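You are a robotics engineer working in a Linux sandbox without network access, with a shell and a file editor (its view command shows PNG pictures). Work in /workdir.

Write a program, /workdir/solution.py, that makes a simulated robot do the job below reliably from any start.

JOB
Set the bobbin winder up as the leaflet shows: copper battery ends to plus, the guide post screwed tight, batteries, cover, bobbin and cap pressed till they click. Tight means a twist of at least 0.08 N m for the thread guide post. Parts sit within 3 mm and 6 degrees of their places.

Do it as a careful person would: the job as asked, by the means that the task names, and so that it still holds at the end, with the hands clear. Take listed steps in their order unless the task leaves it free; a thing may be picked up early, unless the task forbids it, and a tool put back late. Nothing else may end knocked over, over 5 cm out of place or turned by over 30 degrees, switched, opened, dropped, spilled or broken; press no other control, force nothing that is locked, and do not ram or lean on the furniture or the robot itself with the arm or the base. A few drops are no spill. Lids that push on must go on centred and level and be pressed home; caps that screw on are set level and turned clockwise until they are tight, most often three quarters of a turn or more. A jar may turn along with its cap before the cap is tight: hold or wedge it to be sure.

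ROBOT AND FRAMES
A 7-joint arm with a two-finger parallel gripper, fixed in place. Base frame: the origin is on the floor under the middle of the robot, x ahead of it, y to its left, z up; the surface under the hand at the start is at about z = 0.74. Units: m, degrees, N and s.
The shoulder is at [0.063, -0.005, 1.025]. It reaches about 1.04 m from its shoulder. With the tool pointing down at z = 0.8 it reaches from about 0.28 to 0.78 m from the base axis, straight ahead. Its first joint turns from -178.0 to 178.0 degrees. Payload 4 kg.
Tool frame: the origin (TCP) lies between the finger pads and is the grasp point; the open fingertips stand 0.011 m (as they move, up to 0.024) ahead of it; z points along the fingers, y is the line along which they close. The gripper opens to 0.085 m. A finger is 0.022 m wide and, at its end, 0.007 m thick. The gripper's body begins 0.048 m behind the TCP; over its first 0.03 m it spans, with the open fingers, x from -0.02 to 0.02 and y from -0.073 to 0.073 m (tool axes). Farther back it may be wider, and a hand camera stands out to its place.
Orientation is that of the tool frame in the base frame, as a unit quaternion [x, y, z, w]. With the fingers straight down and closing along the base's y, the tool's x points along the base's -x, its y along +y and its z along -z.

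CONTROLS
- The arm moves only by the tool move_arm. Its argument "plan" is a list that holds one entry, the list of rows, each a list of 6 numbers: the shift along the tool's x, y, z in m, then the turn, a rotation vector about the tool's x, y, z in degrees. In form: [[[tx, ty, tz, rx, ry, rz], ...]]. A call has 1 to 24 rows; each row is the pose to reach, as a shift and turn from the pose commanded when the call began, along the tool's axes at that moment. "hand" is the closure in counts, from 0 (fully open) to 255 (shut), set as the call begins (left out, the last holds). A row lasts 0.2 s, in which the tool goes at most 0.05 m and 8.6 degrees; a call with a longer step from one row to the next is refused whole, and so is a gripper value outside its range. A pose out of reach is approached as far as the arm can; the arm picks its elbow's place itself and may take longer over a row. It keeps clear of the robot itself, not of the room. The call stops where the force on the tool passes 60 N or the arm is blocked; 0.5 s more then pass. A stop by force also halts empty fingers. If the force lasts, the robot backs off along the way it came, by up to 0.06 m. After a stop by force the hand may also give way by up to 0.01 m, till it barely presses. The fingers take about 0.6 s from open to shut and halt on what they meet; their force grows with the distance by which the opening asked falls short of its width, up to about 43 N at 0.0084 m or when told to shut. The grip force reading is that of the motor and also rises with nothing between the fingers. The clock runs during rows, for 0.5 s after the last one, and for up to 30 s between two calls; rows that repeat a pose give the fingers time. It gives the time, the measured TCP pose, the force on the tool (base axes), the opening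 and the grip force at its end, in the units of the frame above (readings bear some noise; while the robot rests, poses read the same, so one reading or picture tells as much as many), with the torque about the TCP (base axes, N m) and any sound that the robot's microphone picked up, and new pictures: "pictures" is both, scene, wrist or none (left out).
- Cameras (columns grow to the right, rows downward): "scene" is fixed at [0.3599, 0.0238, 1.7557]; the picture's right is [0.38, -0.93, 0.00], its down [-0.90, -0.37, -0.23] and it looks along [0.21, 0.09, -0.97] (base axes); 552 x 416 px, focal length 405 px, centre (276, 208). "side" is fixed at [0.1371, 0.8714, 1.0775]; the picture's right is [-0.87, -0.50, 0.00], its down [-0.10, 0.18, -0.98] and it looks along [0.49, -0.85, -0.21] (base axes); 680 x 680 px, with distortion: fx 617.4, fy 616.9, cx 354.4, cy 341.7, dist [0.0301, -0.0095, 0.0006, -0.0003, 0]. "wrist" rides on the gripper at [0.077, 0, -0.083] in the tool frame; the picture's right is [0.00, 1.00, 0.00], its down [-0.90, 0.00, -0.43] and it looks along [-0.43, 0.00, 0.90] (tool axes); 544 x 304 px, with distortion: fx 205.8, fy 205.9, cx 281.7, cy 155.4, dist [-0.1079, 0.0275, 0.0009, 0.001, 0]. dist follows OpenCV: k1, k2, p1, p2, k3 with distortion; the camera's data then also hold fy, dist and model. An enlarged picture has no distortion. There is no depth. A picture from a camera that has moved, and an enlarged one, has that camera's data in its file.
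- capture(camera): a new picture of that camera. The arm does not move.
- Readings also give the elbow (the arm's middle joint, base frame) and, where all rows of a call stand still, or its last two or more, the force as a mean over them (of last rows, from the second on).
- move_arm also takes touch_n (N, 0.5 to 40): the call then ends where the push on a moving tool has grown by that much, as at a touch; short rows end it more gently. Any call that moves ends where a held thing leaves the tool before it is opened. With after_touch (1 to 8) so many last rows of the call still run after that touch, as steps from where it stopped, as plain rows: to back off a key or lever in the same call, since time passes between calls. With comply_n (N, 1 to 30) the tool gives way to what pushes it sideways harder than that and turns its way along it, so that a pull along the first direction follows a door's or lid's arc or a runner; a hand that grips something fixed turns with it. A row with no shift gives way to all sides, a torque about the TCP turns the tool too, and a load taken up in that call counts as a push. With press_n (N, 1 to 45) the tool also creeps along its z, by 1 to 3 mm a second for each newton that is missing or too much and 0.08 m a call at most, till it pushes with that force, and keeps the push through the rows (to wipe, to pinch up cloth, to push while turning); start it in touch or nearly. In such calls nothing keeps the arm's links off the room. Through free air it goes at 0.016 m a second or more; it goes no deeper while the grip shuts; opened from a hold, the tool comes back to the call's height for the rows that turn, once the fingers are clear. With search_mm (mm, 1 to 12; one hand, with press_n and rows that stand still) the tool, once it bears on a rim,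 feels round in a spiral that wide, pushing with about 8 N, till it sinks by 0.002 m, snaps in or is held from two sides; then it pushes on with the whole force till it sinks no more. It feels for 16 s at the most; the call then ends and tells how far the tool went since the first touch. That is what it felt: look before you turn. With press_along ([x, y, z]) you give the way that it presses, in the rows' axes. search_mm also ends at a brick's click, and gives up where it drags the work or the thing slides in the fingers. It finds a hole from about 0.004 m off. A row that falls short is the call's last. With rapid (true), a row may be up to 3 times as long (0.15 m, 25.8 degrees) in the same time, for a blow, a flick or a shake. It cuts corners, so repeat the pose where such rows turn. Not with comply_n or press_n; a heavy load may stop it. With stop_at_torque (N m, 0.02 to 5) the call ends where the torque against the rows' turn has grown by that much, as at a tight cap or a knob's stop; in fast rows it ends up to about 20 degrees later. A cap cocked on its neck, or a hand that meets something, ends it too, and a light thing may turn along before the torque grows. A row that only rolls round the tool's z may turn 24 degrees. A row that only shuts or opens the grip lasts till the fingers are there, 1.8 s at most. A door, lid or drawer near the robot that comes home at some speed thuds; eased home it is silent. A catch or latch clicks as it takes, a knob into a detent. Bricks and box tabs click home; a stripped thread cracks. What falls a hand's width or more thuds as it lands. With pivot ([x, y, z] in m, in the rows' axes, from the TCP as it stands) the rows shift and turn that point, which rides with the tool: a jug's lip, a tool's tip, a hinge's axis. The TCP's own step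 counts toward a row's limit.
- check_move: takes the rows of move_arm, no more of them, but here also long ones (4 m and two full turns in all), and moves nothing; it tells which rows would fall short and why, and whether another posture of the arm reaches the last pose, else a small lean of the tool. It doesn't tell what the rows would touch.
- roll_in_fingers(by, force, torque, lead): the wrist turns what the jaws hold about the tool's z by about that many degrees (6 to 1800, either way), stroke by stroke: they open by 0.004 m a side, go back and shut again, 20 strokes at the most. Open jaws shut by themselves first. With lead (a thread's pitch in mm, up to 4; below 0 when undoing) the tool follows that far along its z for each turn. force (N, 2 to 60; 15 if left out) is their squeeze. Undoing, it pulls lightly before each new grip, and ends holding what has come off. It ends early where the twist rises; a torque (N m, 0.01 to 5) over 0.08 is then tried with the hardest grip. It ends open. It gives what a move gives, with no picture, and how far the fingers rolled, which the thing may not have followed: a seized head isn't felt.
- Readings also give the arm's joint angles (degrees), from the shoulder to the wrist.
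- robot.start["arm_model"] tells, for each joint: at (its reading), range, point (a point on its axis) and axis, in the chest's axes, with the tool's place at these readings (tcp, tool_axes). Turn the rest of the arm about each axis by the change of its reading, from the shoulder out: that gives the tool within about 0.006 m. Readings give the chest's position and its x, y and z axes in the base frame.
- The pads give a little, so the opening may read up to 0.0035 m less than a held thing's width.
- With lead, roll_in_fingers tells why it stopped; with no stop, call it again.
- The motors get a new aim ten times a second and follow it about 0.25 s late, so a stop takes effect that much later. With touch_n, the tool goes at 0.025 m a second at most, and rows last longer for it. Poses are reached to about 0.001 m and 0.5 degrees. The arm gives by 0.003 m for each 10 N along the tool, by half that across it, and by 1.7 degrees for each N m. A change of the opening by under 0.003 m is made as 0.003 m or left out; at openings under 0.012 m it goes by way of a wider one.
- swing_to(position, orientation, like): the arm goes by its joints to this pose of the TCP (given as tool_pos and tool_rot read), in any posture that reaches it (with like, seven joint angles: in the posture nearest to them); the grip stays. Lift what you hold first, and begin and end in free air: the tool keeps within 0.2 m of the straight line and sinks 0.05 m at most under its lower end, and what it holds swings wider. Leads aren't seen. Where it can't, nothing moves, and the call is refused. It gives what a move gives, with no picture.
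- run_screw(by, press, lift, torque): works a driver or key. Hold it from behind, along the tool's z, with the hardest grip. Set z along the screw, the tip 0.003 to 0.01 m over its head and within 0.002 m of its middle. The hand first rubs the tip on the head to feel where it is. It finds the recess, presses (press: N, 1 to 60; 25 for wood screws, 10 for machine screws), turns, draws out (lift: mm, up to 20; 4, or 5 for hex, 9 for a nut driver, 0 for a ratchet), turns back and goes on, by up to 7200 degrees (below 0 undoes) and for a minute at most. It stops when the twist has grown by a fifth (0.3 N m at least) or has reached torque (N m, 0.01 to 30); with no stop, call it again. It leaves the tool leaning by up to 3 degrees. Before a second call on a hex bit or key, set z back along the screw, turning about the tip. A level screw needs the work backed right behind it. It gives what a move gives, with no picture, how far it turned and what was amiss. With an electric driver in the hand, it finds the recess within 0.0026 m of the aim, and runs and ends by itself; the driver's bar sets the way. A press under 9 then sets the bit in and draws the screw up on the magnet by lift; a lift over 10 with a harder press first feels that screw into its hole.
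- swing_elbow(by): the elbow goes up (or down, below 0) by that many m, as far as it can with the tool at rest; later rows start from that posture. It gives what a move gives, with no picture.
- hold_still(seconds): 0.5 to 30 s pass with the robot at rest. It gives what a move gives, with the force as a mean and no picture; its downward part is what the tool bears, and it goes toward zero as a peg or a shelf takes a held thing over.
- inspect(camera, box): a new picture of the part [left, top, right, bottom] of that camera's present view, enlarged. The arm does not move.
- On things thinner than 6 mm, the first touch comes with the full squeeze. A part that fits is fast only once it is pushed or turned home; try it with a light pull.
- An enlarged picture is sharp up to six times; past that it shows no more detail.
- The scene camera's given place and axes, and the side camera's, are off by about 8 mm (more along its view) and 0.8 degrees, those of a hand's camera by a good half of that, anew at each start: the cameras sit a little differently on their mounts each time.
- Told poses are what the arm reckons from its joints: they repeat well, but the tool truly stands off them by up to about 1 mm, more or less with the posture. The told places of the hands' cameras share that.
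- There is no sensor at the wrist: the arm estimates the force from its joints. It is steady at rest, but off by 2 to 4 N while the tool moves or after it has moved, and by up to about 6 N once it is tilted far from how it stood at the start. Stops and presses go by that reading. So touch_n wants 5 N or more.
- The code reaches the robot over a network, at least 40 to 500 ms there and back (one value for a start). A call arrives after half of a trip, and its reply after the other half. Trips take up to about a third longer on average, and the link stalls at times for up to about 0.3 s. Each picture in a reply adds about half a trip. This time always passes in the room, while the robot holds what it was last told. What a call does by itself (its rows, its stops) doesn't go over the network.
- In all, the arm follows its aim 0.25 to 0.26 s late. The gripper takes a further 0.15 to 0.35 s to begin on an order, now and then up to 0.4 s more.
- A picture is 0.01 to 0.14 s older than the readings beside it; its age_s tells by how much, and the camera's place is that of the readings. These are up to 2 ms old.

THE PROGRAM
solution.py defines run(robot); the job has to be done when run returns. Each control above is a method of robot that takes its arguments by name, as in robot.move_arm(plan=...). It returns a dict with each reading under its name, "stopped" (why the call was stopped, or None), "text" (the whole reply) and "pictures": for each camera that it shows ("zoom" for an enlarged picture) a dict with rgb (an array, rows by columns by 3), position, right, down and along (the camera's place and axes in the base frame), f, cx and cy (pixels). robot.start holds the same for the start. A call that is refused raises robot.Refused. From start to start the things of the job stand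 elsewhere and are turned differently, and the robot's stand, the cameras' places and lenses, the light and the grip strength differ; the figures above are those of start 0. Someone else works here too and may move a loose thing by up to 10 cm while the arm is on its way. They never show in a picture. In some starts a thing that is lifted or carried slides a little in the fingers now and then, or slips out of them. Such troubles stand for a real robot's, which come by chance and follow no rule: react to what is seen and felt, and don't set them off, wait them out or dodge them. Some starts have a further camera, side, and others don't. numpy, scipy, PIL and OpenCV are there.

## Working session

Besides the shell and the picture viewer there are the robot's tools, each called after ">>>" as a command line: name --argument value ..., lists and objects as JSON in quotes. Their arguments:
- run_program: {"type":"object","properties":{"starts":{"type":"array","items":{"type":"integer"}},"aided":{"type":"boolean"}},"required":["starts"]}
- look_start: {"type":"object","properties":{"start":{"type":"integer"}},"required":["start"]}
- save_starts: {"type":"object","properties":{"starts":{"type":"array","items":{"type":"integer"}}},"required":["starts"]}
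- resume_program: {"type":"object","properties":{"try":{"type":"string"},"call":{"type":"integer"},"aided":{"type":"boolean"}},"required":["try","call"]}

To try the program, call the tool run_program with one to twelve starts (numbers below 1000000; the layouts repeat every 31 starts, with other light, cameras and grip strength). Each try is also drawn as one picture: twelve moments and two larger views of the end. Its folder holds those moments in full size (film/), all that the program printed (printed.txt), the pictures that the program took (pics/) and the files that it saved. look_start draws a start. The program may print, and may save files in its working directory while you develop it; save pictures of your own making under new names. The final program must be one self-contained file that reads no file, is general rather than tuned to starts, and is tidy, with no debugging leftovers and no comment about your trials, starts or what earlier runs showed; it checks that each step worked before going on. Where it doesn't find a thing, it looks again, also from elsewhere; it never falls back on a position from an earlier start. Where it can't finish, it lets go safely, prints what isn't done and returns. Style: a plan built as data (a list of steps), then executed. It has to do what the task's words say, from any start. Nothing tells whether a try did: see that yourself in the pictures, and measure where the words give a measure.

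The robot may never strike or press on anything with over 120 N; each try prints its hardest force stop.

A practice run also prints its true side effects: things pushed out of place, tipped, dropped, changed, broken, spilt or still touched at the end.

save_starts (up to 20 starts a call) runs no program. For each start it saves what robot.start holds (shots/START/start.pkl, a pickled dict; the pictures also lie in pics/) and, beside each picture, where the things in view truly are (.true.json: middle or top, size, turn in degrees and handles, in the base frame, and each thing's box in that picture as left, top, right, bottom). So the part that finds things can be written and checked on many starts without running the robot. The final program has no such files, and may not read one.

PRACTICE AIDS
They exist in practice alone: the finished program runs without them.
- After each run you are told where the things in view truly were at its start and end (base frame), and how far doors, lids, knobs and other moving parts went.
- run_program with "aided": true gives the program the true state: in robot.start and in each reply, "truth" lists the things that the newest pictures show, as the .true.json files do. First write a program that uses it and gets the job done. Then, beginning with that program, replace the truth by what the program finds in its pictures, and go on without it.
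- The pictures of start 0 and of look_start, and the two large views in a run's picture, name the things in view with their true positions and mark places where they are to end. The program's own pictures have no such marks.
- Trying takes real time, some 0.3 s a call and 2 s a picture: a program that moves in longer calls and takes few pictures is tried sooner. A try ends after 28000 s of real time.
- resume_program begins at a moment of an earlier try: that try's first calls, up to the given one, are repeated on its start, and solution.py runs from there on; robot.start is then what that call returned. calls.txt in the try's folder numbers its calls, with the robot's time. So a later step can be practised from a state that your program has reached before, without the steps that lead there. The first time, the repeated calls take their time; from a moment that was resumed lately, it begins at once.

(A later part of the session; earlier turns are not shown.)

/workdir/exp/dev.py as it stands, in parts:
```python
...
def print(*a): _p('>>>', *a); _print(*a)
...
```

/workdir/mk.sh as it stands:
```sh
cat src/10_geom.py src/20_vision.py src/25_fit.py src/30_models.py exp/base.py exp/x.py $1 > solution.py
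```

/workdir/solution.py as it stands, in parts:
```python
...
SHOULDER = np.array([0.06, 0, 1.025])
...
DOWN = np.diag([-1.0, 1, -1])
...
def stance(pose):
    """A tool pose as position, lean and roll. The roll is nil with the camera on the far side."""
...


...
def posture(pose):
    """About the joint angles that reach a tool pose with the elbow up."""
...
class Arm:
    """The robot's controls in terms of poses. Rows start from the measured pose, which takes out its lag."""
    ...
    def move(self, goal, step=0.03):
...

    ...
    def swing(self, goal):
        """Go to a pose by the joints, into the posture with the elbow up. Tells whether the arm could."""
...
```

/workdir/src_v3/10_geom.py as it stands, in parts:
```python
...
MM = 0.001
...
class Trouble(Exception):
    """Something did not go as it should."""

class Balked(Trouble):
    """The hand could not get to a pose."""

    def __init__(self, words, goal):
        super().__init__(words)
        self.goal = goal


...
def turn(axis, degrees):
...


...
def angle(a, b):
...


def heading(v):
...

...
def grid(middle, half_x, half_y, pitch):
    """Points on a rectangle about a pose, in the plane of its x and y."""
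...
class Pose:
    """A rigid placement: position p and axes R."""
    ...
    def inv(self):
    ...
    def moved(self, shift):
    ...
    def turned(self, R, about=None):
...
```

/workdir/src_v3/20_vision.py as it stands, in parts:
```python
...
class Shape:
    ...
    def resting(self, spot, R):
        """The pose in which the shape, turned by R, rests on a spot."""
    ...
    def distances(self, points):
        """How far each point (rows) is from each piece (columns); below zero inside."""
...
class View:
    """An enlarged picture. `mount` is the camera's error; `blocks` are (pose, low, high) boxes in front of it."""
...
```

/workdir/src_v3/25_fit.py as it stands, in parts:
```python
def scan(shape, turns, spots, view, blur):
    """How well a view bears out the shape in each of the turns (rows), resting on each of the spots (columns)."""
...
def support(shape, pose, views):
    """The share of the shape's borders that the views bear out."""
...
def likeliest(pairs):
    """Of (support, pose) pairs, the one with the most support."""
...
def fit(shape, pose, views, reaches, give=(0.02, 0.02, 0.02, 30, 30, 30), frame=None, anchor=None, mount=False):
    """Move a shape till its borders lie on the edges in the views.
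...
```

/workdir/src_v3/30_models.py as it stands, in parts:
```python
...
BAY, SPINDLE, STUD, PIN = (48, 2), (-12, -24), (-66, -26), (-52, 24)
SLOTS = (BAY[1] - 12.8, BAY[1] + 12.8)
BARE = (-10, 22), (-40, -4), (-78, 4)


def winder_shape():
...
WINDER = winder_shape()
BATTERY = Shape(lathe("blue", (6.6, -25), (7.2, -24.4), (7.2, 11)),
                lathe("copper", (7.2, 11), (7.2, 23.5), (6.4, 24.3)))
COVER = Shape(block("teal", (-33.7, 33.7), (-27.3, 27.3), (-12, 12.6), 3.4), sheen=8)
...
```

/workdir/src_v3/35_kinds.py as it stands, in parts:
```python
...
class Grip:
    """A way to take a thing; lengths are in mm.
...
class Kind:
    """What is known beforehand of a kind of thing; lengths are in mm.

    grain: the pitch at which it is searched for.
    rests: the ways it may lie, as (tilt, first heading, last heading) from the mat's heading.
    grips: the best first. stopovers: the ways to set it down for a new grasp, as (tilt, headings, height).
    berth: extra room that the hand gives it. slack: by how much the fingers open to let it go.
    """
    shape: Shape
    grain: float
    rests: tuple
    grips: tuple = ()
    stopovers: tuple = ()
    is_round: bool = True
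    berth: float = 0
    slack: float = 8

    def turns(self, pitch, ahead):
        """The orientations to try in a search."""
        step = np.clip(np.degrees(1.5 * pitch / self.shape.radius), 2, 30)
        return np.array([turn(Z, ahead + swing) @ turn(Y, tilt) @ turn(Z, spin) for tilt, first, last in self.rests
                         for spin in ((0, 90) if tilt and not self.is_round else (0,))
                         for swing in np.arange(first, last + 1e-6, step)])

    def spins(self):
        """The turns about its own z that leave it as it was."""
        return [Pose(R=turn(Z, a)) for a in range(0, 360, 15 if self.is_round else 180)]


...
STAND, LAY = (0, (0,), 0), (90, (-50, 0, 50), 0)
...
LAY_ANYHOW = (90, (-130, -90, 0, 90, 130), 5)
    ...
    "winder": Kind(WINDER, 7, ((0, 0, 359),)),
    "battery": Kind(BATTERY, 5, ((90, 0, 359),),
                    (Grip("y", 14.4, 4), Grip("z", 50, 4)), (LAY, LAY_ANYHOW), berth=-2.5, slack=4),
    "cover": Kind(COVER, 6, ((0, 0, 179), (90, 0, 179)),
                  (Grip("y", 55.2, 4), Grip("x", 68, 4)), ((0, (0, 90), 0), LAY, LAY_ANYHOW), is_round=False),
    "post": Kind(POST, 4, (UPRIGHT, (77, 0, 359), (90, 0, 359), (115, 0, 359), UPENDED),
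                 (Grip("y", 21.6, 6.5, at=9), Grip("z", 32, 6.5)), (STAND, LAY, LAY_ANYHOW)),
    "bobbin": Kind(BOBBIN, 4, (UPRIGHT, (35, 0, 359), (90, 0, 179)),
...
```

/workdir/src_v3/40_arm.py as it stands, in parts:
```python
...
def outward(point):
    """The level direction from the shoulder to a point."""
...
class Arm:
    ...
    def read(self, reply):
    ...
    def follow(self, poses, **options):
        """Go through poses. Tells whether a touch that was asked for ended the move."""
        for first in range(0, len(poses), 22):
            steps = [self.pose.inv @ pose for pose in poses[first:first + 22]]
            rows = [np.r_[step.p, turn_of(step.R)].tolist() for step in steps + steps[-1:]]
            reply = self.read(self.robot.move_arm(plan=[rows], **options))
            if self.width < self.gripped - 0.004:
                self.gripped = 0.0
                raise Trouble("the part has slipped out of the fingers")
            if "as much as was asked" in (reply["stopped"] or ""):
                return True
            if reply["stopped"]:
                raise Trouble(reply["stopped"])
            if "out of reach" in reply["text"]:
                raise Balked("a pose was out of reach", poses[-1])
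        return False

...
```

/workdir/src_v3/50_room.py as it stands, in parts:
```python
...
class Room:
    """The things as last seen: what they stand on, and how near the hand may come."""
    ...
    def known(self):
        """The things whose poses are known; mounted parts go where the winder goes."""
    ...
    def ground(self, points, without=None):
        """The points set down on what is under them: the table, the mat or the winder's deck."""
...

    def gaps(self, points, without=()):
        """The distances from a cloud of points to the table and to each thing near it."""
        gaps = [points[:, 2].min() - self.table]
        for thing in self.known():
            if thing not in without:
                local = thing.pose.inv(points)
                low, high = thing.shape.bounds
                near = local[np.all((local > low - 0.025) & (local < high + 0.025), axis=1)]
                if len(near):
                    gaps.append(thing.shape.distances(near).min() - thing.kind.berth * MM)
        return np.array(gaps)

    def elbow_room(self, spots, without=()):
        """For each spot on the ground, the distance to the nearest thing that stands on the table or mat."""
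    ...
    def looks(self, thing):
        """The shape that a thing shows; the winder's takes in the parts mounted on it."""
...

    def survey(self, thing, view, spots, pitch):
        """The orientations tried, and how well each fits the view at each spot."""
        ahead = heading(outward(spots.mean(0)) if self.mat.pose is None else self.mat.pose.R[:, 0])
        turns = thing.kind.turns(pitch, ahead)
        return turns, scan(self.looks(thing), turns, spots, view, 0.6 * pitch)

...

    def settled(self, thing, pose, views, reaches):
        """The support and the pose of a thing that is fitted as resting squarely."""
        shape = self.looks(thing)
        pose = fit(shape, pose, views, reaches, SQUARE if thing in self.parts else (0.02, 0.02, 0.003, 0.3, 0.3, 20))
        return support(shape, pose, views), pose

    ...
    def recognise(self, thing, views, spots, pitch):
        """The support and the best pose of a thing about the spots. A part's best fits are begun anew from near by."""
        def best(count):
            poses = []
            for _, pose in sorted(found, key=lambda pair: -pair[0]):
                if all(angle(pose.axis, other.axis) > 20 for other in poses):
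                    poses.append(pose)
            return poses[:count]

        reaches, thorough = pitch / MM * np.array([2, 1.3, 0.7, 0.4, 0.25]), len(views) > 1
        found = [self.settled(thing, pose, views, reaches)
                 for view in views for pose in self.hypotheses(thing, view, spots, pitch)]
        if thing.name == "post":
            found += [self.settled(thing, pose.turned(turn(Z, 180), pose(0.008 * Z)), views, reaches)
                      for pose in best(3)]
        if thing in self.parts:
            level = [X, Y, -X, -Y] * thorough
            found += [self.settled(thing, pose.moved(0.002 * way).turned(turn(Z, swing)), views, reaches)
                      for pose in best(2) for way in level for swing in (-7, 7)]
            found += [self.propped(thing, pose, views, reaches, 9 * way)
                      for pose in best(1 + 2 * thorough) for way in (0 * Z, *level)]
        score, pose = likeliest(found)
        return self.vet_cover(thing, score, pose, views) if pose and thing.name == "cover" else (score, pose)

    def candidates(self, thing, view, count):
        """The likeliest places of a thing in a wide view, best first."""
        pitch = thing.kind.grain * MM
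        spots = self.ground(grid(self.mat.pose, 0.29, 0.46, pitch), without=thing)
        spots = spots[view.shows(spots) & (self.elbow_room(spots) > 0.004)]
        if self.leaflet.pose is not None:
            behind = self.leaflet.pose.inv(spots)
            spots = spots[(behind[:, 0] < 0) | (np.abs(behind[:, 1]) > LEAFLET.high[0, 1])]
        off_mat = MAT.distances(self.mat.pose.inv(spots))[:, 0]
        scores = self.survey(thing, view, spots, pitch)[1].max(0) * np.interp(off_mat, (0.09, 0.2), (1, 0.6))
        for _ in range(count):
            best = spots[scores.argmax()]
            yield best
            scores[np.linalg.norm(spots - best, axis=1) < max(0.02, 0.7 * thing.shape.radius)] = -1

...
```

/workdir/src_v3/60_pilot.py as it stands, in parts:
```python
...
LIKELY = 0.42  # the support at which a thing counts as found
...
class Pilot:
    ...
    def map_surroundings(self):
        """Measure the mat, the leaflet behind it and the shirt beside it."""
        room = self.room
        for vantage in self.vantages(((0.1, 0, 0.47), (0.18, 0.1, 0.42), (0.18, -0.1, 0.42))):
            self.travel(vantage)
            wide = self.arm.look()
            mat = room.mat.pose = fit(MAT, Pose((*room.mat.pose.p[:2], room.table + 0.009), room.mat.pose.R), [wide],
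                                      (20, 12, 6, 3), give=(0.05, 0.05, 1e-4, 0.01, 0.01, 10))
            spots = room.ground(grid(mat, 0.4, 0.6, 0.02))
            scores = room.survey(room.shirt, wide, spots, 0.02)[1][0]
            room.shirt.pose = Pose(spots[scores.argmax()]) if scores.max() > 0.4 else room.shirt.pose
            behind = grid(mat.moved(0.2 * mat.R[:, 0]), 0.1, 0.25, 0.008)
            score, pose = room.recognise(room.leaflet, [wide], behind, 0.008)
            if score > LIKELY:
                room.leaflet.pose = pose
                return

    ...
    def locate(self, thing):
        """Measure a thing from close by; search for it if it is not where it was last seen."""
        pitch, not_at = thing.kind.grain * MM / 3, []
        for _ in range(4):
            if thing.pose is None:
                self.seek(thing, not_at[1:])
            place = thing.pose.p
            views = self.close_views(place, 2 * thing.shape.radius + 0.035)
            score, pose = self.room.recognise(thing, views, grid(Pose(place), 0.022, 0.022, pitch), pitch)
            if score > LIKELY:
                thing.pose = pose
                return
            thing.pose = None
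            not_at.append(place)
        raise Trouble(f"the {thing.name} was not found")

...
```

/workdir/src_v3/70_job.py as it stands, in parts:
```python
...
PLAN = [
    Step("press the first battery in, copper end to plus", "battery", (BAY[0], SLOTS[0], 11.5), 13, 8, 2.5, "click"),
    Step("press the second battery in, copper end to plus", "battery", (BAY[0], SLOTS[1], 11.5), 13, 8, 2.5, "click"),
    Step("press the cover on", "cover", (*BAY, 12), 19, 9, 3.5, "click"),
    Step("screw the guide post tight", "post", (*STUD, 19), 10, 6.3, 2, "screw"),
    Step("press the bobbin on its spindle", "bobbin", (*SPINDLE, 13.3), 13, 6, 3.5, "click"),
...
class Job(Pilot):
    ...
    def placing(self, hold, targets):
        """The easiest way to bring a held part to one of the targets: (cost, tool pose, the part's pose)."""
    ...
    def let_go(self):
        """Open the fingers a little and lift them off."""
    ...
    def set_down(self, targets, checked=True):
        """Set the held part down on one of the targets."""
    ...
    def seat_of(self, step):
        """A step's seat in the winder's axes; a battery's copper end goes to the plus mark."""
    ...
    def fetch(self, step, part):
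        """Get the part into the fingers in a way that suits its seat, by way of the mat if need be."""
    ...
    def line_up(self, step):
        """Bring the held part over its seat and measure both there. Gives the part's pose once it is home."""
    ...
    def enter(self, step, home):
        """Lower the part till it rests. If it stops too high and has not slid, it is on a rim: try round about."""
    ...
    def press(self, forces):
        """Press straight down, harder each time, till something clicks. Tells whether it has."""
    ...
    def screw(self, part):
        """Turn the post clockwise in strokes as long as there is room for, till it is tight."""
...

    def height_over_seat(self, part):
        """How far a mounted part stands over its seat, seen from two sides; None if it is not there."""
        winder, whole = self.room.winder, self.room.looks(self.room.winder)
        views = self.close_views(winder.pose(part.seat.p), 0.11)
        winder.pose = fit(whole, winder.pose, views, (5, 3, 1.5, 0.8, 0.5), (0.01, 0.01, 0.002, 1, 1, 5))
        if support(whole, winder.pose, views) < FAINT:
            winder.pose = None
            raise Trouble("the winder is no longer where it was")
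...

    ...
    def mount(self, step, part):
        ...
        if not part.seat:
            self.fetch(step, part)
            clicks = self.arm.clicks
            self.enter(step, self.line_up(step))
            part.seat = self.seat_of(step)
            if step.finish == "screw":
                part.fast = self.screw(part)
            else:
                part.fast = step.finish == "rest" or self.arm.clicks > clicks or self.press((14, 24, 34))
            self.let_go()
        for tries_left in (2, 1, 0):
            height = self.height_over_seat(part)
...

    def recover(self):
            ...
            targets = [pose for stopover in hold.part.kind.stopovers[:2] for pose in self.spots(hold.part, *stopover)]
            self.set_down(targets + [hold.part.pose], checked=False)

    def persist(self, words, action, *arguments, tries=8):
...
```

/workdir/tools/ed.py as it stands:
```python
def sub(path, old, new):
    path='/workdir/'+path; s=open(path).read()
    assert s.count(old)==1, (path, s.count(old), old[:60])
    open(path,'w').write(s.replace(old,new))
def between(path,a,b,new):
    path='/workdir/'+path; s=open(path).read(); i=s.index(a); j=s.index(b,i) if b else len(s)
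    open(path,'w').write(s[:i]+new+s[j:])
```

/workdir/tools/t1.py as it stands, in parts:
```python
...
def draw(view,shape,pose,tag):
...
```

```bash
cd /workdir && python3 - <<'E'
exec(open('tools/ed.py').read())
sub('src/10_geom.py','''class Balked(Trouble):''','''class Slipped(Trouble):
    """The held part has left the fingers."""


class Balked(Trouble):''')
sub('src/40_arm.py','raise Trouble("the part has slipped out of the fingers")','raise Slipped("the part has slipped out of the fingers")')
sub('src/35_kinds.py','''    berth: extra room that the hand gives it. slack: by how much the fingers open to let it go.
''','''    berth: extra room that the hand gives it. slack: by how much the fingers open to let it go.
    pivot: where on its z the piece lies that looks alike from either end, if there is one.
''')
sub('src/35_kinds.py','''    slack: float = 8
''','''    slack: float = 8
    pivot: float = 0
''')
sub('src/35_kinds.py','berth=-2.5, slack=4),','berth=-2.5, slack=4, pivot=-7),')
sub('src/35_kinds.py','Grip("z", 32, 6.5)), (STAND, LAY, LAY_ANYHOW)),','Grip("z", 32, 6.5)), (STAND, LAY, LAY_ANYHOW), pivot=8),')
sub('src/30_models.py','''BARE = (-10, 22), (-40, -4), (-78, 4)
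''','''BARE = (-10, 22), (-40, -4), (-78, 4)
LEDGES = 6, 12, 18, 25  # the heights at which a part may come to lie on the bay or its cover
''')
sub('src/50_room.py','''    def gaps(self, points, without=()):''','''    def perches(self, points, thing):
        """The spots at the points on which a thing may rest. A part may lie on the bay too, but inside nothing."""
        spots = self.ground(points, without=thing)
        if thing in self.parts:
            bay = spots[np.all(np.abs(self.winder.pose.inv(spots)[:, :2] / MM - BAY) < (40, 34), axis=1)]
            spots = np.vstack([spots, *(bay + height * MM * Z for height in LEDGES)])
            spots = spots[self.elbow_room(spots, (thing,)) > 0]
        return spots

    def is_taken(self, point, thing):
        """Whether a point lies inside another part of a thing's kind."""
        return any(twin.shape.distances(twin.pose.inv([point])).min() < 0
                   for twin in self.known() if twin.kind is thing.kind and twin is not thing)

    def gaps(self, points, without=()):''')
s=open('src/50_room.py').read()
a=s.index('    def survey(self'); b=s.index('    def settled(self')
s=s[:a]+'''    def survey(self, thing, views, spots, pitch):
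        """The orientations tried, and for each view how well each of them fits at each spot."""
        ahead = heading(outward(spots.mean(0)) if self.mat.pose is None else self.mat.pose.R[:, 0])
        turns = thing.kind.turns(pitch, ahead)
        return turns, [scan(self.looks(thing), turns, spots, view, 0.6 * pitch) for view in views]

    def hypotheses(self, thing, views, spots, pitch):
        """Differing poses about the spots that suit one view or all: the best few, and the best of each tilt."""
        spots = self.perches(spots, thing)
        turns, tables = self.survey(thing, views, spots, pitch)
        for scores in tables + [sum(tables)] * (len(views) > 1):
            rank, taken = scores.max(1), []
            for k in np.argsort(-rank):
                new_tilt = all(abs(turns[k, 2, 2] - R[2, 2]) > 0.01 for R in taken)
                new_turn = all(np.linalg.norm(turns[k] - R) > 0.6 for R in taken) and len(taken) < 4
                if rank[k] >= 0.55 * rank.max() > 0 and (new_tilt or new_turn):
                    taken.append(turns[k])
                    yield self.looks(thing).resting(spots[scores[k].argmax()], turns[k])

'''+s[b:]
open('src/50_room.py','w').write(s)
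sub('src/50_room.py','''        found = [self.settled(thing, pose, views, reaches)
                 for view in views for pose in self.hypotheses(thing, view, spots, pitch)]
        if thing.name == "post":
            found += [self.settled(thing, pose.turned(turn(Z, 180), pose(0.008 * Z)), views, reaches)
                      for pose in best(3)]
''','''        found = [self.settled(thing, pose, views, reaches) for pose in self.hypotheses(thing, views, spots, pitch)]
        if thing.kind.pivot:
            found += [self.settled(thing, pose.turned(turn(Z, 180), pose(thing.kind.pivot * MM * Z)), views, reaches)
                      for pose in best(3)]
''')
sub('src/50_room.py','''        score, pose = likeliest(found)
''','''        score, pose = likeliest(pair for pair in found if not self.is_taken(pair[1].p, thing))
''')
sub('src/50_room.py','''        spots = self.ground(grid(self.mat.pose, 0.29, 0.46, pitch), without=thing)''','''        spots = self.perches(grid(self.mat.pose, 0.29, 0.46, pitch), thing)''')
sub('src/50_room.py','''        scores = self.survey(thing, view, spots, pitch)[1].max(0) * np.interp(off_mat, (0.09, 0.2), (1, 0.6))
''','''        _, (scores,) = self.survey(thing, [view], spots, pitch)
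        scores = scores.max(0) * np.interp(off_mat, (0.09, 0.2), (1, 0.6))
''')
sub('src/60_pilot.py','''            scores = room.survey(room.shirt, wide, spots, 0.02)[1][0]
''','''            _, (scores,) = room.survey(room.shirt, [wide], spots, 0.02)
''')
sub('src/60_pilot.py','''        """Measure a thing from close by; search for it if it is not where it was last seen."""
        pitch, not_at = thing.kind.grain * MM / 3, []
        for _ in range(4):''','''        """Measure a thing from close by, in the middle of the views; search for it if it is not where it was seen."""
        pitch, not_at = thing.kind.grain * MM / 3, []
        for _ in range(5):''')
sub('src/60_pilot.py','''            score, pose = self.room.recognise(thing, views, grid(Pose(place), 0.022, 0.022, pitch), pitch)
            if score > LIKELY:
                thing.pose = pose
                return
            thing.pose = None
            not_at.append(place)
''','''            score, thing.pose = self.room.recognise(thing, views, grid(Pose(place), 0.022, 0.022, pitch), pitch)
            if score < LIKELY:
                thing.pose = None
                not_at.append(place)
            elif np.linalg.norm((thing.pose.p - place)[:2]) < 0.012:
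                return
''')
sub('src/70_job.py','''            self.fetch(step, part)
            clicks = self.arm.clicks
            self.enter(step, self.line_up(step))
            part.seat = self.seat_of(step)
            if step.finish == "screw":
                part.fast = self.screw(part)
            else:
                part.fast = step.finish == "rest" or self.arm.clicks > clicks or self.press((14, 24, 34))
            self.let_go()
''','''            self.fetch(step, part)
            self.put_in(step, part)
''')
sub('src/70_job.py','''    def height_over_seat(self, part):''','''    def put_in(self, step, part):
        """Bring the held part into its seat, make it fast and let go. One that slips there may have dropped in."""
        home, clicks = self.line_up(step), self.arm.clicks
        part.fast = step.finish == "rest"
        with contextlib.suppress(Slipped):
            self.enter(step, home)
            part.seat = self.seat_of(step)
            if step.finish == "screw":
                part.fast = self.screw(part)
            elif step.finish == "click":
                part.fast = self.arm.clicks > clicks or self.press((14, 24, 34))
        part.seat = self.seat_of(step)
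        self.let_go()

    def height_over_seat(self, part):''')
sub('src/70_job.py','''            self.set_down(targets + [hold.part.pose], checked=False)
''','''            for height in (0, 0.008, 0.016, 0.03):
                raised = [pose.moved(height * Z) for pose in (*targets, hold.part.pose)]
                if self.placing(hold, raised)[1]:
                    break
            self.set_down(raised, checked=False)
''')
E
awk 'length>120{print FILENAME":"FNR": "$0}' src/*.py; cat exp/drop.py; cat > tools/t4.py <<'E'
exec(open('/workdir/tools/t1.py').read().split("rows=[]")[0])
import json
def load(run,n,mount=None):
    f=f'/workdir/runs/{run}/pics/{n:03d}_zoom'; j=json.load(open(f+'.json')); j['rgb']=cv2.imread(f+'.png')[...,::-1]; return View(j,mount)
r=Room([st.part for st in PLAN]); r.table=0.7405; r.mat.pose=Pose((0.71,0.15,0.7495)); r.winder.pose=Pose((0.731,0.159,0.7795),turn(Z,-164))
th=r.parts[0]; ims=[]
cal=[load('031_start215',n) for n in (149,151,155,159,163,164)]
r.winder.pose=fit(WINDER,r.winder.pose,cal,(8,5,3,2,1),(0.02,0.02,3e-4,.1,.1,10),mount=True); m=cal[0].mount; print(support(WINDER,r.winder.pose,cal))
for ns,place in (((99,101),(0.632,-0.046,0.756)),((149,151),(0.69,0.158,0.79)),((155,),(0.69,0.158,0.79)),((163,),(0.69,0.158,0.79))):
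    views=[load('031_start215',n,m) for n in ns]; t=time.process_time()
    s,p=r.recognise(th,views,grid(Pose(place),0.022,0.022,0.00167),0.00167); print(ns,round(s,2),p.p,heading(p.axis),angle(p.axis,Z),time.process_time()-t)
    ims.append(draw(views[0],th.shape,p,f'{s:.2f}'))
cv2.imwrite('v/a.jpg',np.hstack(ims))
E
python3 tools/t4.py
```

```text
# ======== stress: let each part fall once or twice while it is carried; weak in-hand press
import random as _random
_follow = Arm.follow
_D = dict(done={}, rng=None, armed=None)
def _dfollow(s, poses, **o):
    job = _S['job']
    if _D['rng'] is None: _D['rng'] = _random.Random(int(s.robot.start['tool_pos'][0] * 1e6))
    h = job and job.hold
    if h and not o and len(poses) >= 3 and not h.part.seat and s.gripped and _D['done'].get(id(h.part), 0) < 1 and _D['rng'].random() < 0.45:
        k = _D['rng'].randrange(1, len(poses))
        _follow(s, poses[:k]); _D['done'][id(h.part)] = _D['done'].get(id(h.part), 0) + 1
        _p('DROP', h.part.name, _v(s.pose(h.pose.p), d=0))
        g = s.gripped; s.jaws(g + 0.006); s.robot.hold_still(seconds=0.7); s.jaws(0); s.gripped = g
        return _follow(s, poses[k:])
    return _follow(s, poses, **o)
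Arm.follow = _dfollow
0.7154071760868841
(99, 101) 0.44 [ 0.633 -0.087  0.752] -87.64437495397924 84.01762817143268 0.711555308
(149, 151) 0.38 [0.688 0.155 0.787] 10.405667542004945 90.00244305699567 2.0044788780000005
(155,) 0.49 [0.689 0.157 0.793] 18.78907349190451 89.99964669956475 0.78756995
(163,) 0.53 [0.694 0.153 0.787] -0.6719632671318495 90.00006805139773 0.8084781810000008
```

View /workdir/v/a.jpg

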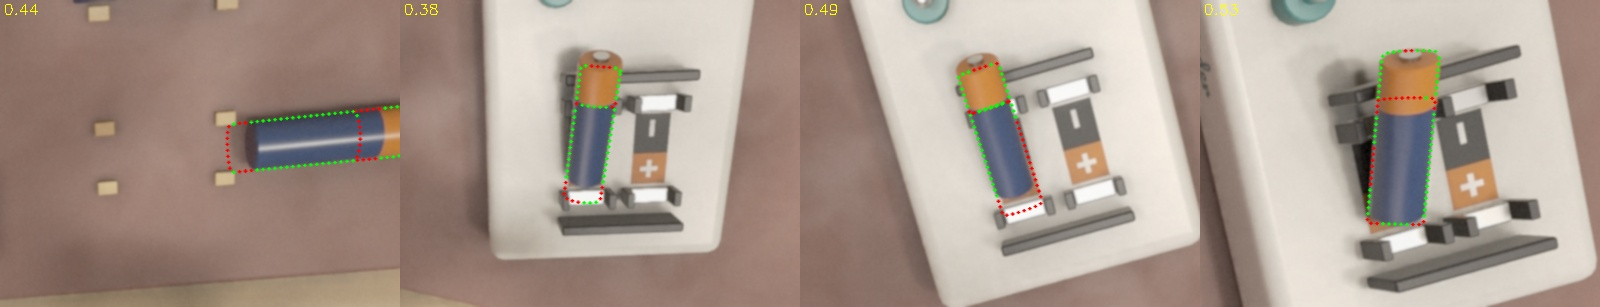

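```bash
cd /workdir && python3 - <<'E'
exec(open('tools/ed.py').read())
sub('src/35_kinds.py','Kind(BATTERY, 5, ((90, 0, 359),),','Kind(BATTERY, 5, ((90, 0, 359), (67, 0, 359), (113, 0, 359)),')
sub('src/35_kinds.py','Kind(COVER, 6, ((0, 0, 179), (90, 0, 179)),','Kind(COVER, 6, ((0, 0, 179), (20, 0, 359), (90, 0, 179)),')
E
python3 tools/t4.py; cp v/a.jpg v/b.jpg; (OMP_NUM_THREADS=1 timeout 560 python3 tools/bench.py battery cover 2>&1 | tail -20)
```

```text
0.7154071760868841
(99, 101) 0.68 [ 0.634 -0.092  0.757] -88.35093866092646 89.03454580199671 1.4230942939999998
(149, 151) 0.66 [0.693 0.158 0.797] 16.924413546697483 63.082322857776354 4.937580498
(155,) 0.58 [0.693 0.159 0.8  ] 16.118623563044732 62.397755241363726 2.0589713200000004
(163,) 0.78 [0.693 0.158 0.796] 16.534222231198132 63.33222772333152 2.269750772
022_start85 119 cover 1 0.85 [1.3 0.8 3.4] 1
022_start85 119 cover -1 0.85 [1.3 0.8 3.4] 1
023_start81 126 cover 1 0.57 [-2.1 -0.4  8.7] 28
023_start81 126 cover -1 0.57 [-2.  -0.4  8.9] 28
023_start82 119 cover 1 0.64 [-0.8  0.   3.5] 10
023_start82 119 cover -1 0.64 [-0.8  0.   3.5] 10
028_start95 155 cover 1 0.53 [0.4 0.9 1.5] 0
028_start95 155 cover -1 0.53 [0.4 0.9 1.5] 0
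029_start110 103 cover 1 0.54 [-0.7 -1.4  9.1] 17
029_start110 103 cover -1 0.55 [-1.4  0.3 -1.1] 6
029_start112 111 cover 1 0.57 [-1.6 -0.   8.4] 27
029_start112 111 cover -1 0.56 [-1.6 -0.1  7.7] 26
029_start113 120 cover 1 0.64 [-1.6  0.2  2.4] 10
029_start113 120 cover -1 0.64 [-1.6  0.2  2.4] 10
battery 156 [0.7  0.73 0.77 0.81] cpu 1.8
cover 94 [0.53 0.56 0.64 0.81] cpu 1.9
```

View /workdir/v/b.jpg

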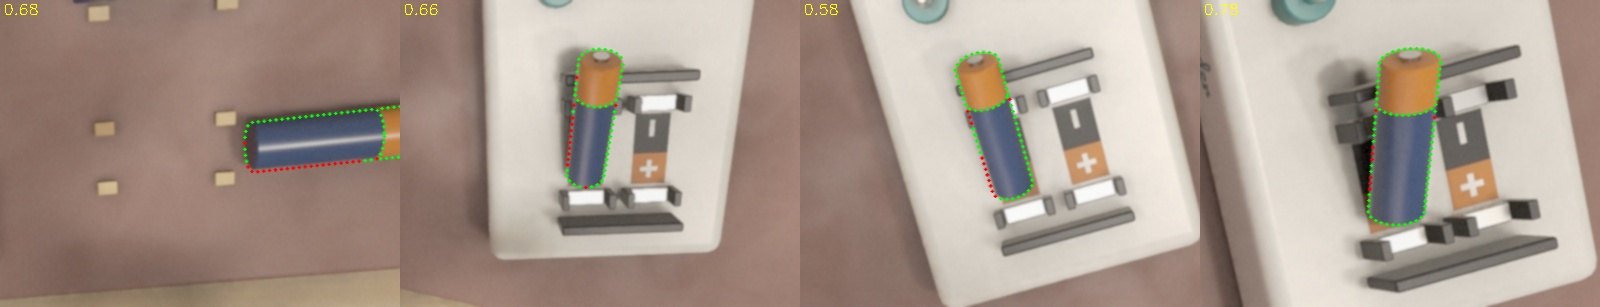

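```bash
cd /workdir && python3 - <<'E'
exec(open('tools/ed.py').read())
sub('src/35_kinds.py','Kind(BATTERY, 5, ((90, 0, 359), (67, 0, 359), (113, 0, 359)),','Kind(BATTERY, 5, ((90, 0, 359),),')
sub('src/35_kinds.py','Kind(COVER, 6, ((0, 0, 179), (20, 0, 359), (90, 0, 179)),','Kind(COVER, 6, ((0, 0, 179), (90, 0, 179)),')
sub('src/35_kinds.py','''(LAY, LAY_ANYHOW), berth=-2.5, slack=4, pivot=-7),''','''(LAY, LAY_ANYHOW),
                    askew=((67, 0, 359), (113, 0, 359)), berth=-2.5, slack=4, pivot=-7),''')
sub('src/35_kinds.py','''LAY, LAY_ANYHOW), is_round=False),''','''LAY, LAY_ANYHOW),
                  askew=((20, 0, 359),), is_round=False),''')
sub('src/35_kinds.py','''    rests: the ways it may lie, as (tilt, first heading, last heading) from the mat's heading.
''','''    rests: the ways it may lie, as (tilt, first heading, last heading) from the mat's heading.
    askew: further ways in which it may lie on the battery bay.
''')
sub('src/35_kinds.py','''    stopovers: tuple = ()
''','''    stopovers: tuple = ()
    askew: tuple = ()
''')
sub('src/35_kinds.py','''    def turns(self, pitch, ahead):''','''    def turns(self, pitch, ahead, on_bay):''')
sub('src/35_kinds.py','''        return np.array([turn(Z, ahead + swing) @ turn(Y, tilt) @ turn(Z, spin) for tilt, first, last in self.rests
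''','''        return np.array([turn(Z, ahead + swing) @ turn(Y, tilt) @ turn(Z, spin)
                         for tilt, first, last in self.rests + (self.askew if on_bay else ())
''')
sub('src/50_room.py','''    def perches(self, points, thing):''','''    def over_bay(self, points):
        """Which points are over the battery bay or right beside it."""
        return np.all(np.abs(self.winder.pose.inv(points)[:, :2] / MM - BAY) < (40, 34), axis=1)

    def perches(self, points, thing):''')
sub('src/50_room.py','''            bay = spots[np.all(np.abs(self.winder.pose.inv(spots)[:, :2] / MM - BAY) < (40, 34), axis=1)]
''','''            bay = spots[self.over_bay(spots)]
''')
sub('src/50_room.py','def survey(self, thing, views, spots, pitch):','def survey(self, thing, views, spots, pitch, on_bay=False):')
sub('src/50_room.py','thing.kind.turns(pitch, ahead)','thing.kind.turns(pitch, ahead, on_bay)')
sub('src/50_room.py','''        turns, tables = self.survey(thing, views, spots, pitch)
''','''        turns, tables = self.survey(thing, views, spots, pitch, thing in self.parts and self.over_bay(spots).any())
''')
E
awk 'length>120{print FILENAME":"FNR": "$0}' src/*.py; python3 tools/t4.py; (OMP_NUM_THREADS=1 timeout 560 python3 tools/bench.py battery cover 2>&1 | tail -20)
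```

```text
0.7154071760868841
(99, 101) 0.44 [ 0.633 -0.087  0.752] -87.64437495397924 84.01762817143268 0.680685823
(149, 151) 0.66 [0.693 0.158 0.797] 16.924413546697483 63.082322857776354 4.776481834
(155,) 0.58 [0.693 0.159 0.8  ] 16.118623563044732 62.397755241363726 1.9421571779999995
(163,) 0.78 [0.693 0.158 0.796] 16.534222231198132 63.33222772333152 2.1618248530000006
022_start85 119 cover 1 0.85 [1.3 0.8 3.4] 1
022_start85 119 cover -1 0.85 [1.3 0.8 3.4] 1
028_start95 155 cover 1 0.53 [0.4 0.9 1.5] 0
028_start95 155 cover -1 0.53 [0.4 0.9 1.5] 0
029_start110 103 cover 1 0.54 [-1.6  0.4 -1.5] 5
029_start110 103 cover -1 0.55 [-1.4  0.3 -1.1] 6
battery 156 [0.7  0.73 0.77 0.81] cpu 0.9
cover 94 [0.53 0.55 0.61 0.81] cpu 1.0
```

```bash
cd /workdir && cat src/*.py exp/dev.py > solution.py && python3 -c "import solution"
```

```text
(no output)
```

>>> run_program --starts '[215,216]' --aided true

```text
start 215: the program ran to its end; ended at 740 s after 336 calls; force stops 0; side effects: none; picture: runs/032_start215/film.png
truly, at the start (base frame, m): bobbin winder middle [0.731, 0.159, 0.791], turned -164.0 degrees; winding spool middle [0.54, 0.21, 0.755], turned -87.0 degrees; battery middle [0.636, -0.04, 0.756], turned -90.0 degrees; battery middle [0.686, -0.04, 0.756], turned -90.0 degrees; battery cover middle [0.532, -0.082, 0.752], turned 28.0 degrees; thread guide post middle [0.545, 0.32, 0.751], turned -64.0 degrees; empty bobbin middle [0.532, 0.385, 0.746], turned -158.0 degrees; spool cap middle [0.784, 0.315, 0.757], turned 115.0 degrees; bobbin winder board middle [0.71, 0.15, 0.746], turned -90.0 degrees
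truly, at the end (base frame, m): bobbin winder middle [0.73, 0.159, 0.791], turned -163.0 degrees; winding spool middle [0.786, 0.152, 0.8], turned -34.0 degrees; battery middle [0.681, 0.156, 0.79], turned -163.0 degrees; battery middle [0.689, 0.131, 0.791], turned -163.0 degrees; battery cover middle [0.685, 0.144, 0.791], turned 17.0 degrees; thread guide post middle [0.786, 0.203, 0.798], turned 139.0 degrees; empty bobbin middle [0.735, 0.186, 0.793], turned -176.0 degrees; spool cap middle [0.787, 0.151, 0.83], turned 101.0 degrees; bobbin winder board middle [0.71, 0.15, 0.746], turned -90.0 degrees; bobbin winder leaflet middle [0.975, 0.282, 0.873], turned -93.0 degrees
All steps are done.

start 216: the program ran to its end; ended at 577 s after 291 calls; force stops 0; side effects: none; picture: runs/032_start216/film.png
truly, at the start (base frame, m): bobbin winder middle [0.692, 0.236, 0.791], turned 77.0 degrees; winding spool middle [0.57, 0.422, 0.77], turned -13.0 degrees; battery middle [0.563, 0.03, 0.756], turned -90.0 degrees; battery middle [0.613, 0.03, 0.756], turned -90.0 degrees; battery cover middle [0.723, -0.032, 0.761], turned 31.0 degrees; thread guide post middle [0.542, 0.327, 0.76], turned 4.0 degrees; empty bobbin middle [0.542, 0.27, 0.755], turned 40.0 degrees; spool cap middle [0.495, 0.409, 0.748], turned 100.0 degrees
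truly, at the end (base frame, m): bobbin winder middle [0.692, 0.237, 0.791], turned 77.0 degrees; winding spool middle [0.657, 0.191, 0.8], turned -41.0 degrees; battery middle [0.689, 0.287, 0.79], turned 77.0 degrees; battery middle [0.714, 0.281, 0.79], turned 78.0 degrees; battery cover middle [0.701, 0.284, 0.791], turned 77.0 degrees; thread guide post middle [0.703, 0.167, 0.798], turned -65.0 degrees; empty bobbin middle [0.713, 0.22, 0.793], turned 67.0 degrees; spool cap middle [0.657, 0.192, 0.83], turned 122.0 degrees; bobbin winder board middle [0.637, 0.22, 0.746], turned -90.0 degrees; bobbin winder leaflet middle [0.899, 0.369, 0.873], turned -87.0 degrees
screw the guide post tight: the arm could not swing round
screw the guide post tight: the arm could not swing round
screw the guide post tight: the arm could not swing round
All steps are done.
```

```bash
cd /workdir && grep -B9 -A8 "could not swing" runs/032_start216/dev.txt | cut -c1-150 | head -40; python3 tools/stat.py 032
```

```text
201#122 feel 24N touch home(0.2 -0.1 1.3) SNAP 
209#128 height_over_seat cover 0.73 W0.73 True off(0.2 -0.1 1.1) err(0.1 0.3 1.6) tt0 
213#132 recognise post 0.80 (543 324 761) t90 az-176 err(0.7 0.5 0.6) tt90 
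213#132 way_for post via mat (523 323 778) t40 r-31 slant50 w22/33 
228#135 raise_elbow True 5.1s q(78 46 43 115 15 -2 -65) to q(56 40 9 114 -81 -22 40) 
228#136 confirm post True 0.75 (-0.1 0.7 -0.0) 0.3 
235#141 pick 0.79 d(-0.3 -0.4 0.7) 0.4 w21.2 
241#143 raise_elbow False 1.5s q(-17 83 -63 46 -160 -100 117) to q(-14 78 -46 46 -175 -98 125) 
244#144 swing (460 122 991) t50 r-58 from q(-16 74 -71 40 -162 -111 108) to q(-16 74 -71 40 -162 -111 108) 
244#144 >>> screw the guide post tight: the arm could not swing round
244#144 swing (452 145 991) t50 r58 from q(-16 74 -71 40 -162 -111 108) to q(-16 74 -71 40 -162 -111 108) 
244#144 >>> screw the guide post tight: the arm could not swing round
244#144 swing (601 -19 991) t40 r51 from q(-16 74 -71 40 -162 -111 108) to q(-16 74 -71 40 -162 -111 108) 
244#144 >>> screw the guide post tight: the arm could not swing round
250#146 raise_elbow True 1.6s q(-1 58 -34 86 -96 -64 57) to q(9 53 -14 86 -108 -52 60) 
255#147 feel 6N touch goal(0.1 -1.0 8.3) 
258#149 set_down (701 6 828) t40 r-52 
263#151 raise_elbow False 2.4s q(-19 62 -60 60 -128 -81 149) to q(-3 50 -15 61 -167 -69 168) 
282#153 swing (580 30 991) t2 r-4 from q(-11 51 -40 52 -150 -84 160) to q(4 30 0 77 0 71 -4) 
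286#157 recognise post 0.83 (713 -10 760) t90 az129 err(-0.2 0.3 -0.2) tt90 
286#157 way_for post via mat (700 6 777) t40 r-52 slant50 w22/33 
298#161 confirm post True 0.81 (0.4 -0.3 0.0) -0.0 
[(('battery', 1), 4), (('bobbin', 1), 2), (('cap', 1), 2), (('cover', 1), 2), (('post', 1), 2), (('spool', 1), 2)]
```

```bash
cd /workdir && sed -n 141,150p runs/032_start216/calls.txt; cat src/*.py > solution.py; cat >> solution.py <<'E'

def run(robot):
    r = robot.start
    pose = Pose(r["tool_pos"], Rotation.from_quat(r["tool_rot"]).as_matrix())
    print(stance(pose).round(2), r['joint angles'], [j['range'] for j in r.get('arm_model', {}).get('joints', [])] if isinstance(r.get('arm_model'), dict) else '')
    def go(goal, like=True):
        try:
            k = dict(like=posture(goal)) if like else {}
            a = robot.swing_to(position=goal.p.tolist(), orientation=Rotation.from_matrix(goal.R).as_quat().tolist(), **k)
            print('ok', stance(goal).round(2), a['joint angles']); return True
        except robot.Refused as e: print('refused', stance(goal).round(2), str(e)[:260])
    def up(p, roll=0): return Pose(p, turn(Z, heading(outward(np.array(p))) + roll + 180) @ DOWN)
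    for g in (pose, pose.moved(0.1 * Z), up(pose.p), up(pose.p + 0.1 * Z), up((0.55, 0.15, 1.0)), up((0.55, 0.15, 1.1)), up((0.55, 0.15, 1.1), 90)):
        if go(g): break
E
```

```text
141 235.1 s move_arm
142 239.1 s move_arm
143 240.6 s swing_elbow
144 243.5 s move_arm
145 248.0 s move_arm
146 249.6 s swing_elbow
147 254.6 s move_arm
148 256.1 s move_arm
149 258.0 s move_arm
150 260.6 s move_arm
```

>>> resume_program --try "032_start216" --call 144 --aided true

```text
start 216: the program ran to its end; ended at 245 s after 7 calls; force stops 0; side effects: bw guide is still touched; picture: runs/033_start216/film.png
truly, at the start (base frame, m): bobbin winder middle [0.692, 0.236, 0.791], turned 77.0 degrees; winding spool middle [0.57, 0.422, 0.77], turned -13.0 degrees; battery middle [0.563, 0.03, 0.756], turned -90.0 degrees; battery middle [0.613, 0.03, 0.756], turned -90.0 degrees; battery cover middle [0.723, -0.032, 0.761], turned 31.0 degrees; thread guide post middle [0.542, 0.327, 0.76], turned 4.0 degrees; empty bobbin middle [0.542, 0.27, 0.755], turned 40.0 degrees; spool cap middle [0.495, 0.409, 0.748], turned 100.0 degrees
truly, at the end (base frame, m): bobbin winder middle [0.692, 0.237, 0.791], turned 77.0 degrees; winding spool middle [0.57, 0.422, 0.77], turned -13.0 degrees; battery middle [0.689, 0.287, 0.79], turned 77.0 degrees; battery middle [0.714, 0.281, 0.79], turned 78.0 degrees; battery cover middle [0.701, 0.284, 0.791], turned 77.0 degrees; thread guide post middle [0.541, 0.163, 0.942], turned -56.0 degrees; empty bobbin middle [0.542, 0.27, 0.755], turned 40.0 degrees; spool cap middle [0.495, 0.409, 0.748], turned 100.0 degrees; bobbin winder board middle [0.637, 0.22, 0.746], turned -90.0 degrees; bobbin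 winder leaflet middle [0.899, 0.369, 0.873], turned -87.0 degrees
[  0.56   0.15   0.96  33.3   37.98 -57.93] [-16.5, 73.9, -71.4, 40.3, -161.7, -111.3, 107.9] []
refused [  0.56   0.15   0.96  33.3   37.98 -57.93] it found no way there; nothing moved
refused [  0.56   0.15   1.06  33.3   37.98 -57.93] it found no way there; nothing moved
refused [0.56 0.15 0.96 0.   0.   0.  ] it found no way there; nothing moved
refused [0.56 0.15 1.06 0.   0.   0.  ] it found no way there; nothing moved
refused [0.55 0.15 1.   0.   0.   0.  ] it found no way there; nothing moved
refused [0.55 0.15 1.1  0.   0.   0.  ] it found no way there; nothing moved
refused [ 0.55  0.15  1.1   0.    0.   90.  ] it found no way there; nothing moved
```

```bash
cd /workdir && grep -H -E "raise_elbow False| swing " runs/0{20,22,23,28,29,32}_*/dev.txt | grep -v "#[0-9] " | sed 's/runs\///; s/\/dev.txt//' | cut -c1-135 | head -24; cat src/*.py > solution.py; cat >> solution.py <<'E'

def run(robot):
    robot.start['pictures'].update(robot.capture(camera='wrist')['pictures'])
    arm = Arm(robot); pose = arm.pose
    def up(p, roll=0): return Pose(p, turn(Z, heading(outward(np.array(p))) + roll + 180) @ DOWN)
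    g = up(SHOULDER * (1, 1, 0) + 0.45 * outward(pose.p) + 1.02 * Z)
    try: arm.move(g)
    except Trouble as t: print(t)
    print(stance(arm.pose).round(2), arm.joints)
    print(arm.swing(g), arm.joints)
E
```

```text
020_start79:208#166 >>> screw the guide post tight: the arm could not swing round
020_start79:228#176 >>> screw the guide post tight: the arm could not swing round
032_start216:241#143 raise_elbow False 1.5s q(-17 83 -63 46 -160 -100 117) to q(-14 78 -46 46 -175 -98 125) 
032_start216:244#144 swing (460 122 991) t50 r-58 from q(-16 74 -71 40 -162 -111 108) to q(-16 74 -71 40 -162 -111 108) 
032_start216:244#144 >>> screw the guide post tight: the arm could not swing round
032_start216:244#144 swing (452 145 991) t50 r58 from q(-16 74 -71 40 -162 -111 108) to q(-16 74 -71 40 -162 -111 108) 
032_start216:244#144 >>> screw the guide post tight: the arm could not swing round
032_start216:244#144 swing (601 -19 991) t40 r51 from q(-16 74 -71 40 -162 -111 108) to q(-16 74 -71 40 -162 -111 108) 
032_start216:244#144 >>> screw the guide post tight: the arm could not swing round
032_start216:263#151 raise_elbow False 2.4s q(-19 62 -60 60 -128 -81 149) to q(-3 50 -15 61 -167 -69 168) 
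032_start216:282#153 swing (580 30 991) t2 r-4 from q(-11 51 -40 52 -150 -84 160) to q(4 30 0 77 0 71 -4) 
```

>>> resume_program --try "032_start216" --call 144 --aided true

```text
start 216: the program ran to its end; ended at 247 s after 3 calls; force stops 0; side effects: bw guide is still touched; picture: runs/034_start216/film.png
truly, at the start (base frame, m): bobbin winder middle [0.692, 0.236, 0.791], turned 77.0 degrees; winding spool middle [0.57, 0.422, 0.77], turned -13.0 degrees; battery middle [0.563, 0.03, 0.756], turned -90.0 degrees; battery middle [0.613, 0.03, 0.756], turned -90.0 degrees; battery cover middle [0.723, -0.032, 0.761], turned 31.0 degrees; thread guide post middle [0.542, 0.327, 0.76], turned 4.0 degrees; empty bobbin middle [0.542, 0.27, 0.755], turned 40.0 degrees; spool cap middle [0.495, 0.409, 0.748], turned 100.0 degrees
truly, at the end (base frame, m): bobbin winder middle [0.692, 0.237, 0.791], turned 77.0 degrees; winding spool middle [0.57, 0.422, 0.77], turned -13.0 degrees; battery cover middle [0.701, 0.284, 0.791], turned 77.0 degrees; thread guide post middle [0.492, 0.132, 0.993], turned -6.0 degrees; empty bobbin middle [0.542, 0.27, 0.755], turned 40.0 degrees; spool cap middle [0.495, 0.409, 0.748], turned 100.0 degrees; bobbin winder board middle [0.637, 0.22, 0.746], turned -90.0 degrees
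[ 0.49  0.13  1.02 -0.24  0.08 -0.29] [-24.8, 46.4, -85.8, 84.2, -133.7, -91.1, 138.6]
False [-24.8, 46.4, -85.8, 84.2, -133.7, -91.1, 138.6]
```

```bash
cd /workdir && ls && wc -l src/*.py && ls exp tools && ls runs | tail -8
```

```text
dev.sh
exp
mk.sh
pics
runs
shots
solution.py
src
src_old
src_v1
src_v2
src_v3
start0
tools
v
  108 src/10_geom.py
  181 src/20_vision.py
   92 src/25_fit.py
   48 src/30_models.py
   88 src/35_kinds.py
  182 src/40_arm.py
  196 src/50_room.py
  249 src/60_pilot.py
  341 src/70_job.py
 1485 total
exp:
base.py
d1.py
dev.py
drop.py
e1.py
e2.py
e3.py
e4.py
e5.py
e6.py
e7.py
e8.py
reach.py
settle.py
shove.py
skip.py
weak.py
x.py

tools:
bench.py
bench2.py
bench3.py
depth.py
dims.py
dp.py
dw.py
ed.py
ev.py
lay.py
logm.py
mont.py
off1.py
plan.py
proof.py
sh.py
sift_ba.py
stat.py
t1.py
t2.py
t3.py
t4.py
truth.py
two.py
031_start217
031_start218
031_start219
031_start220
032_start215
032_start216
033_start216
034_start216
```

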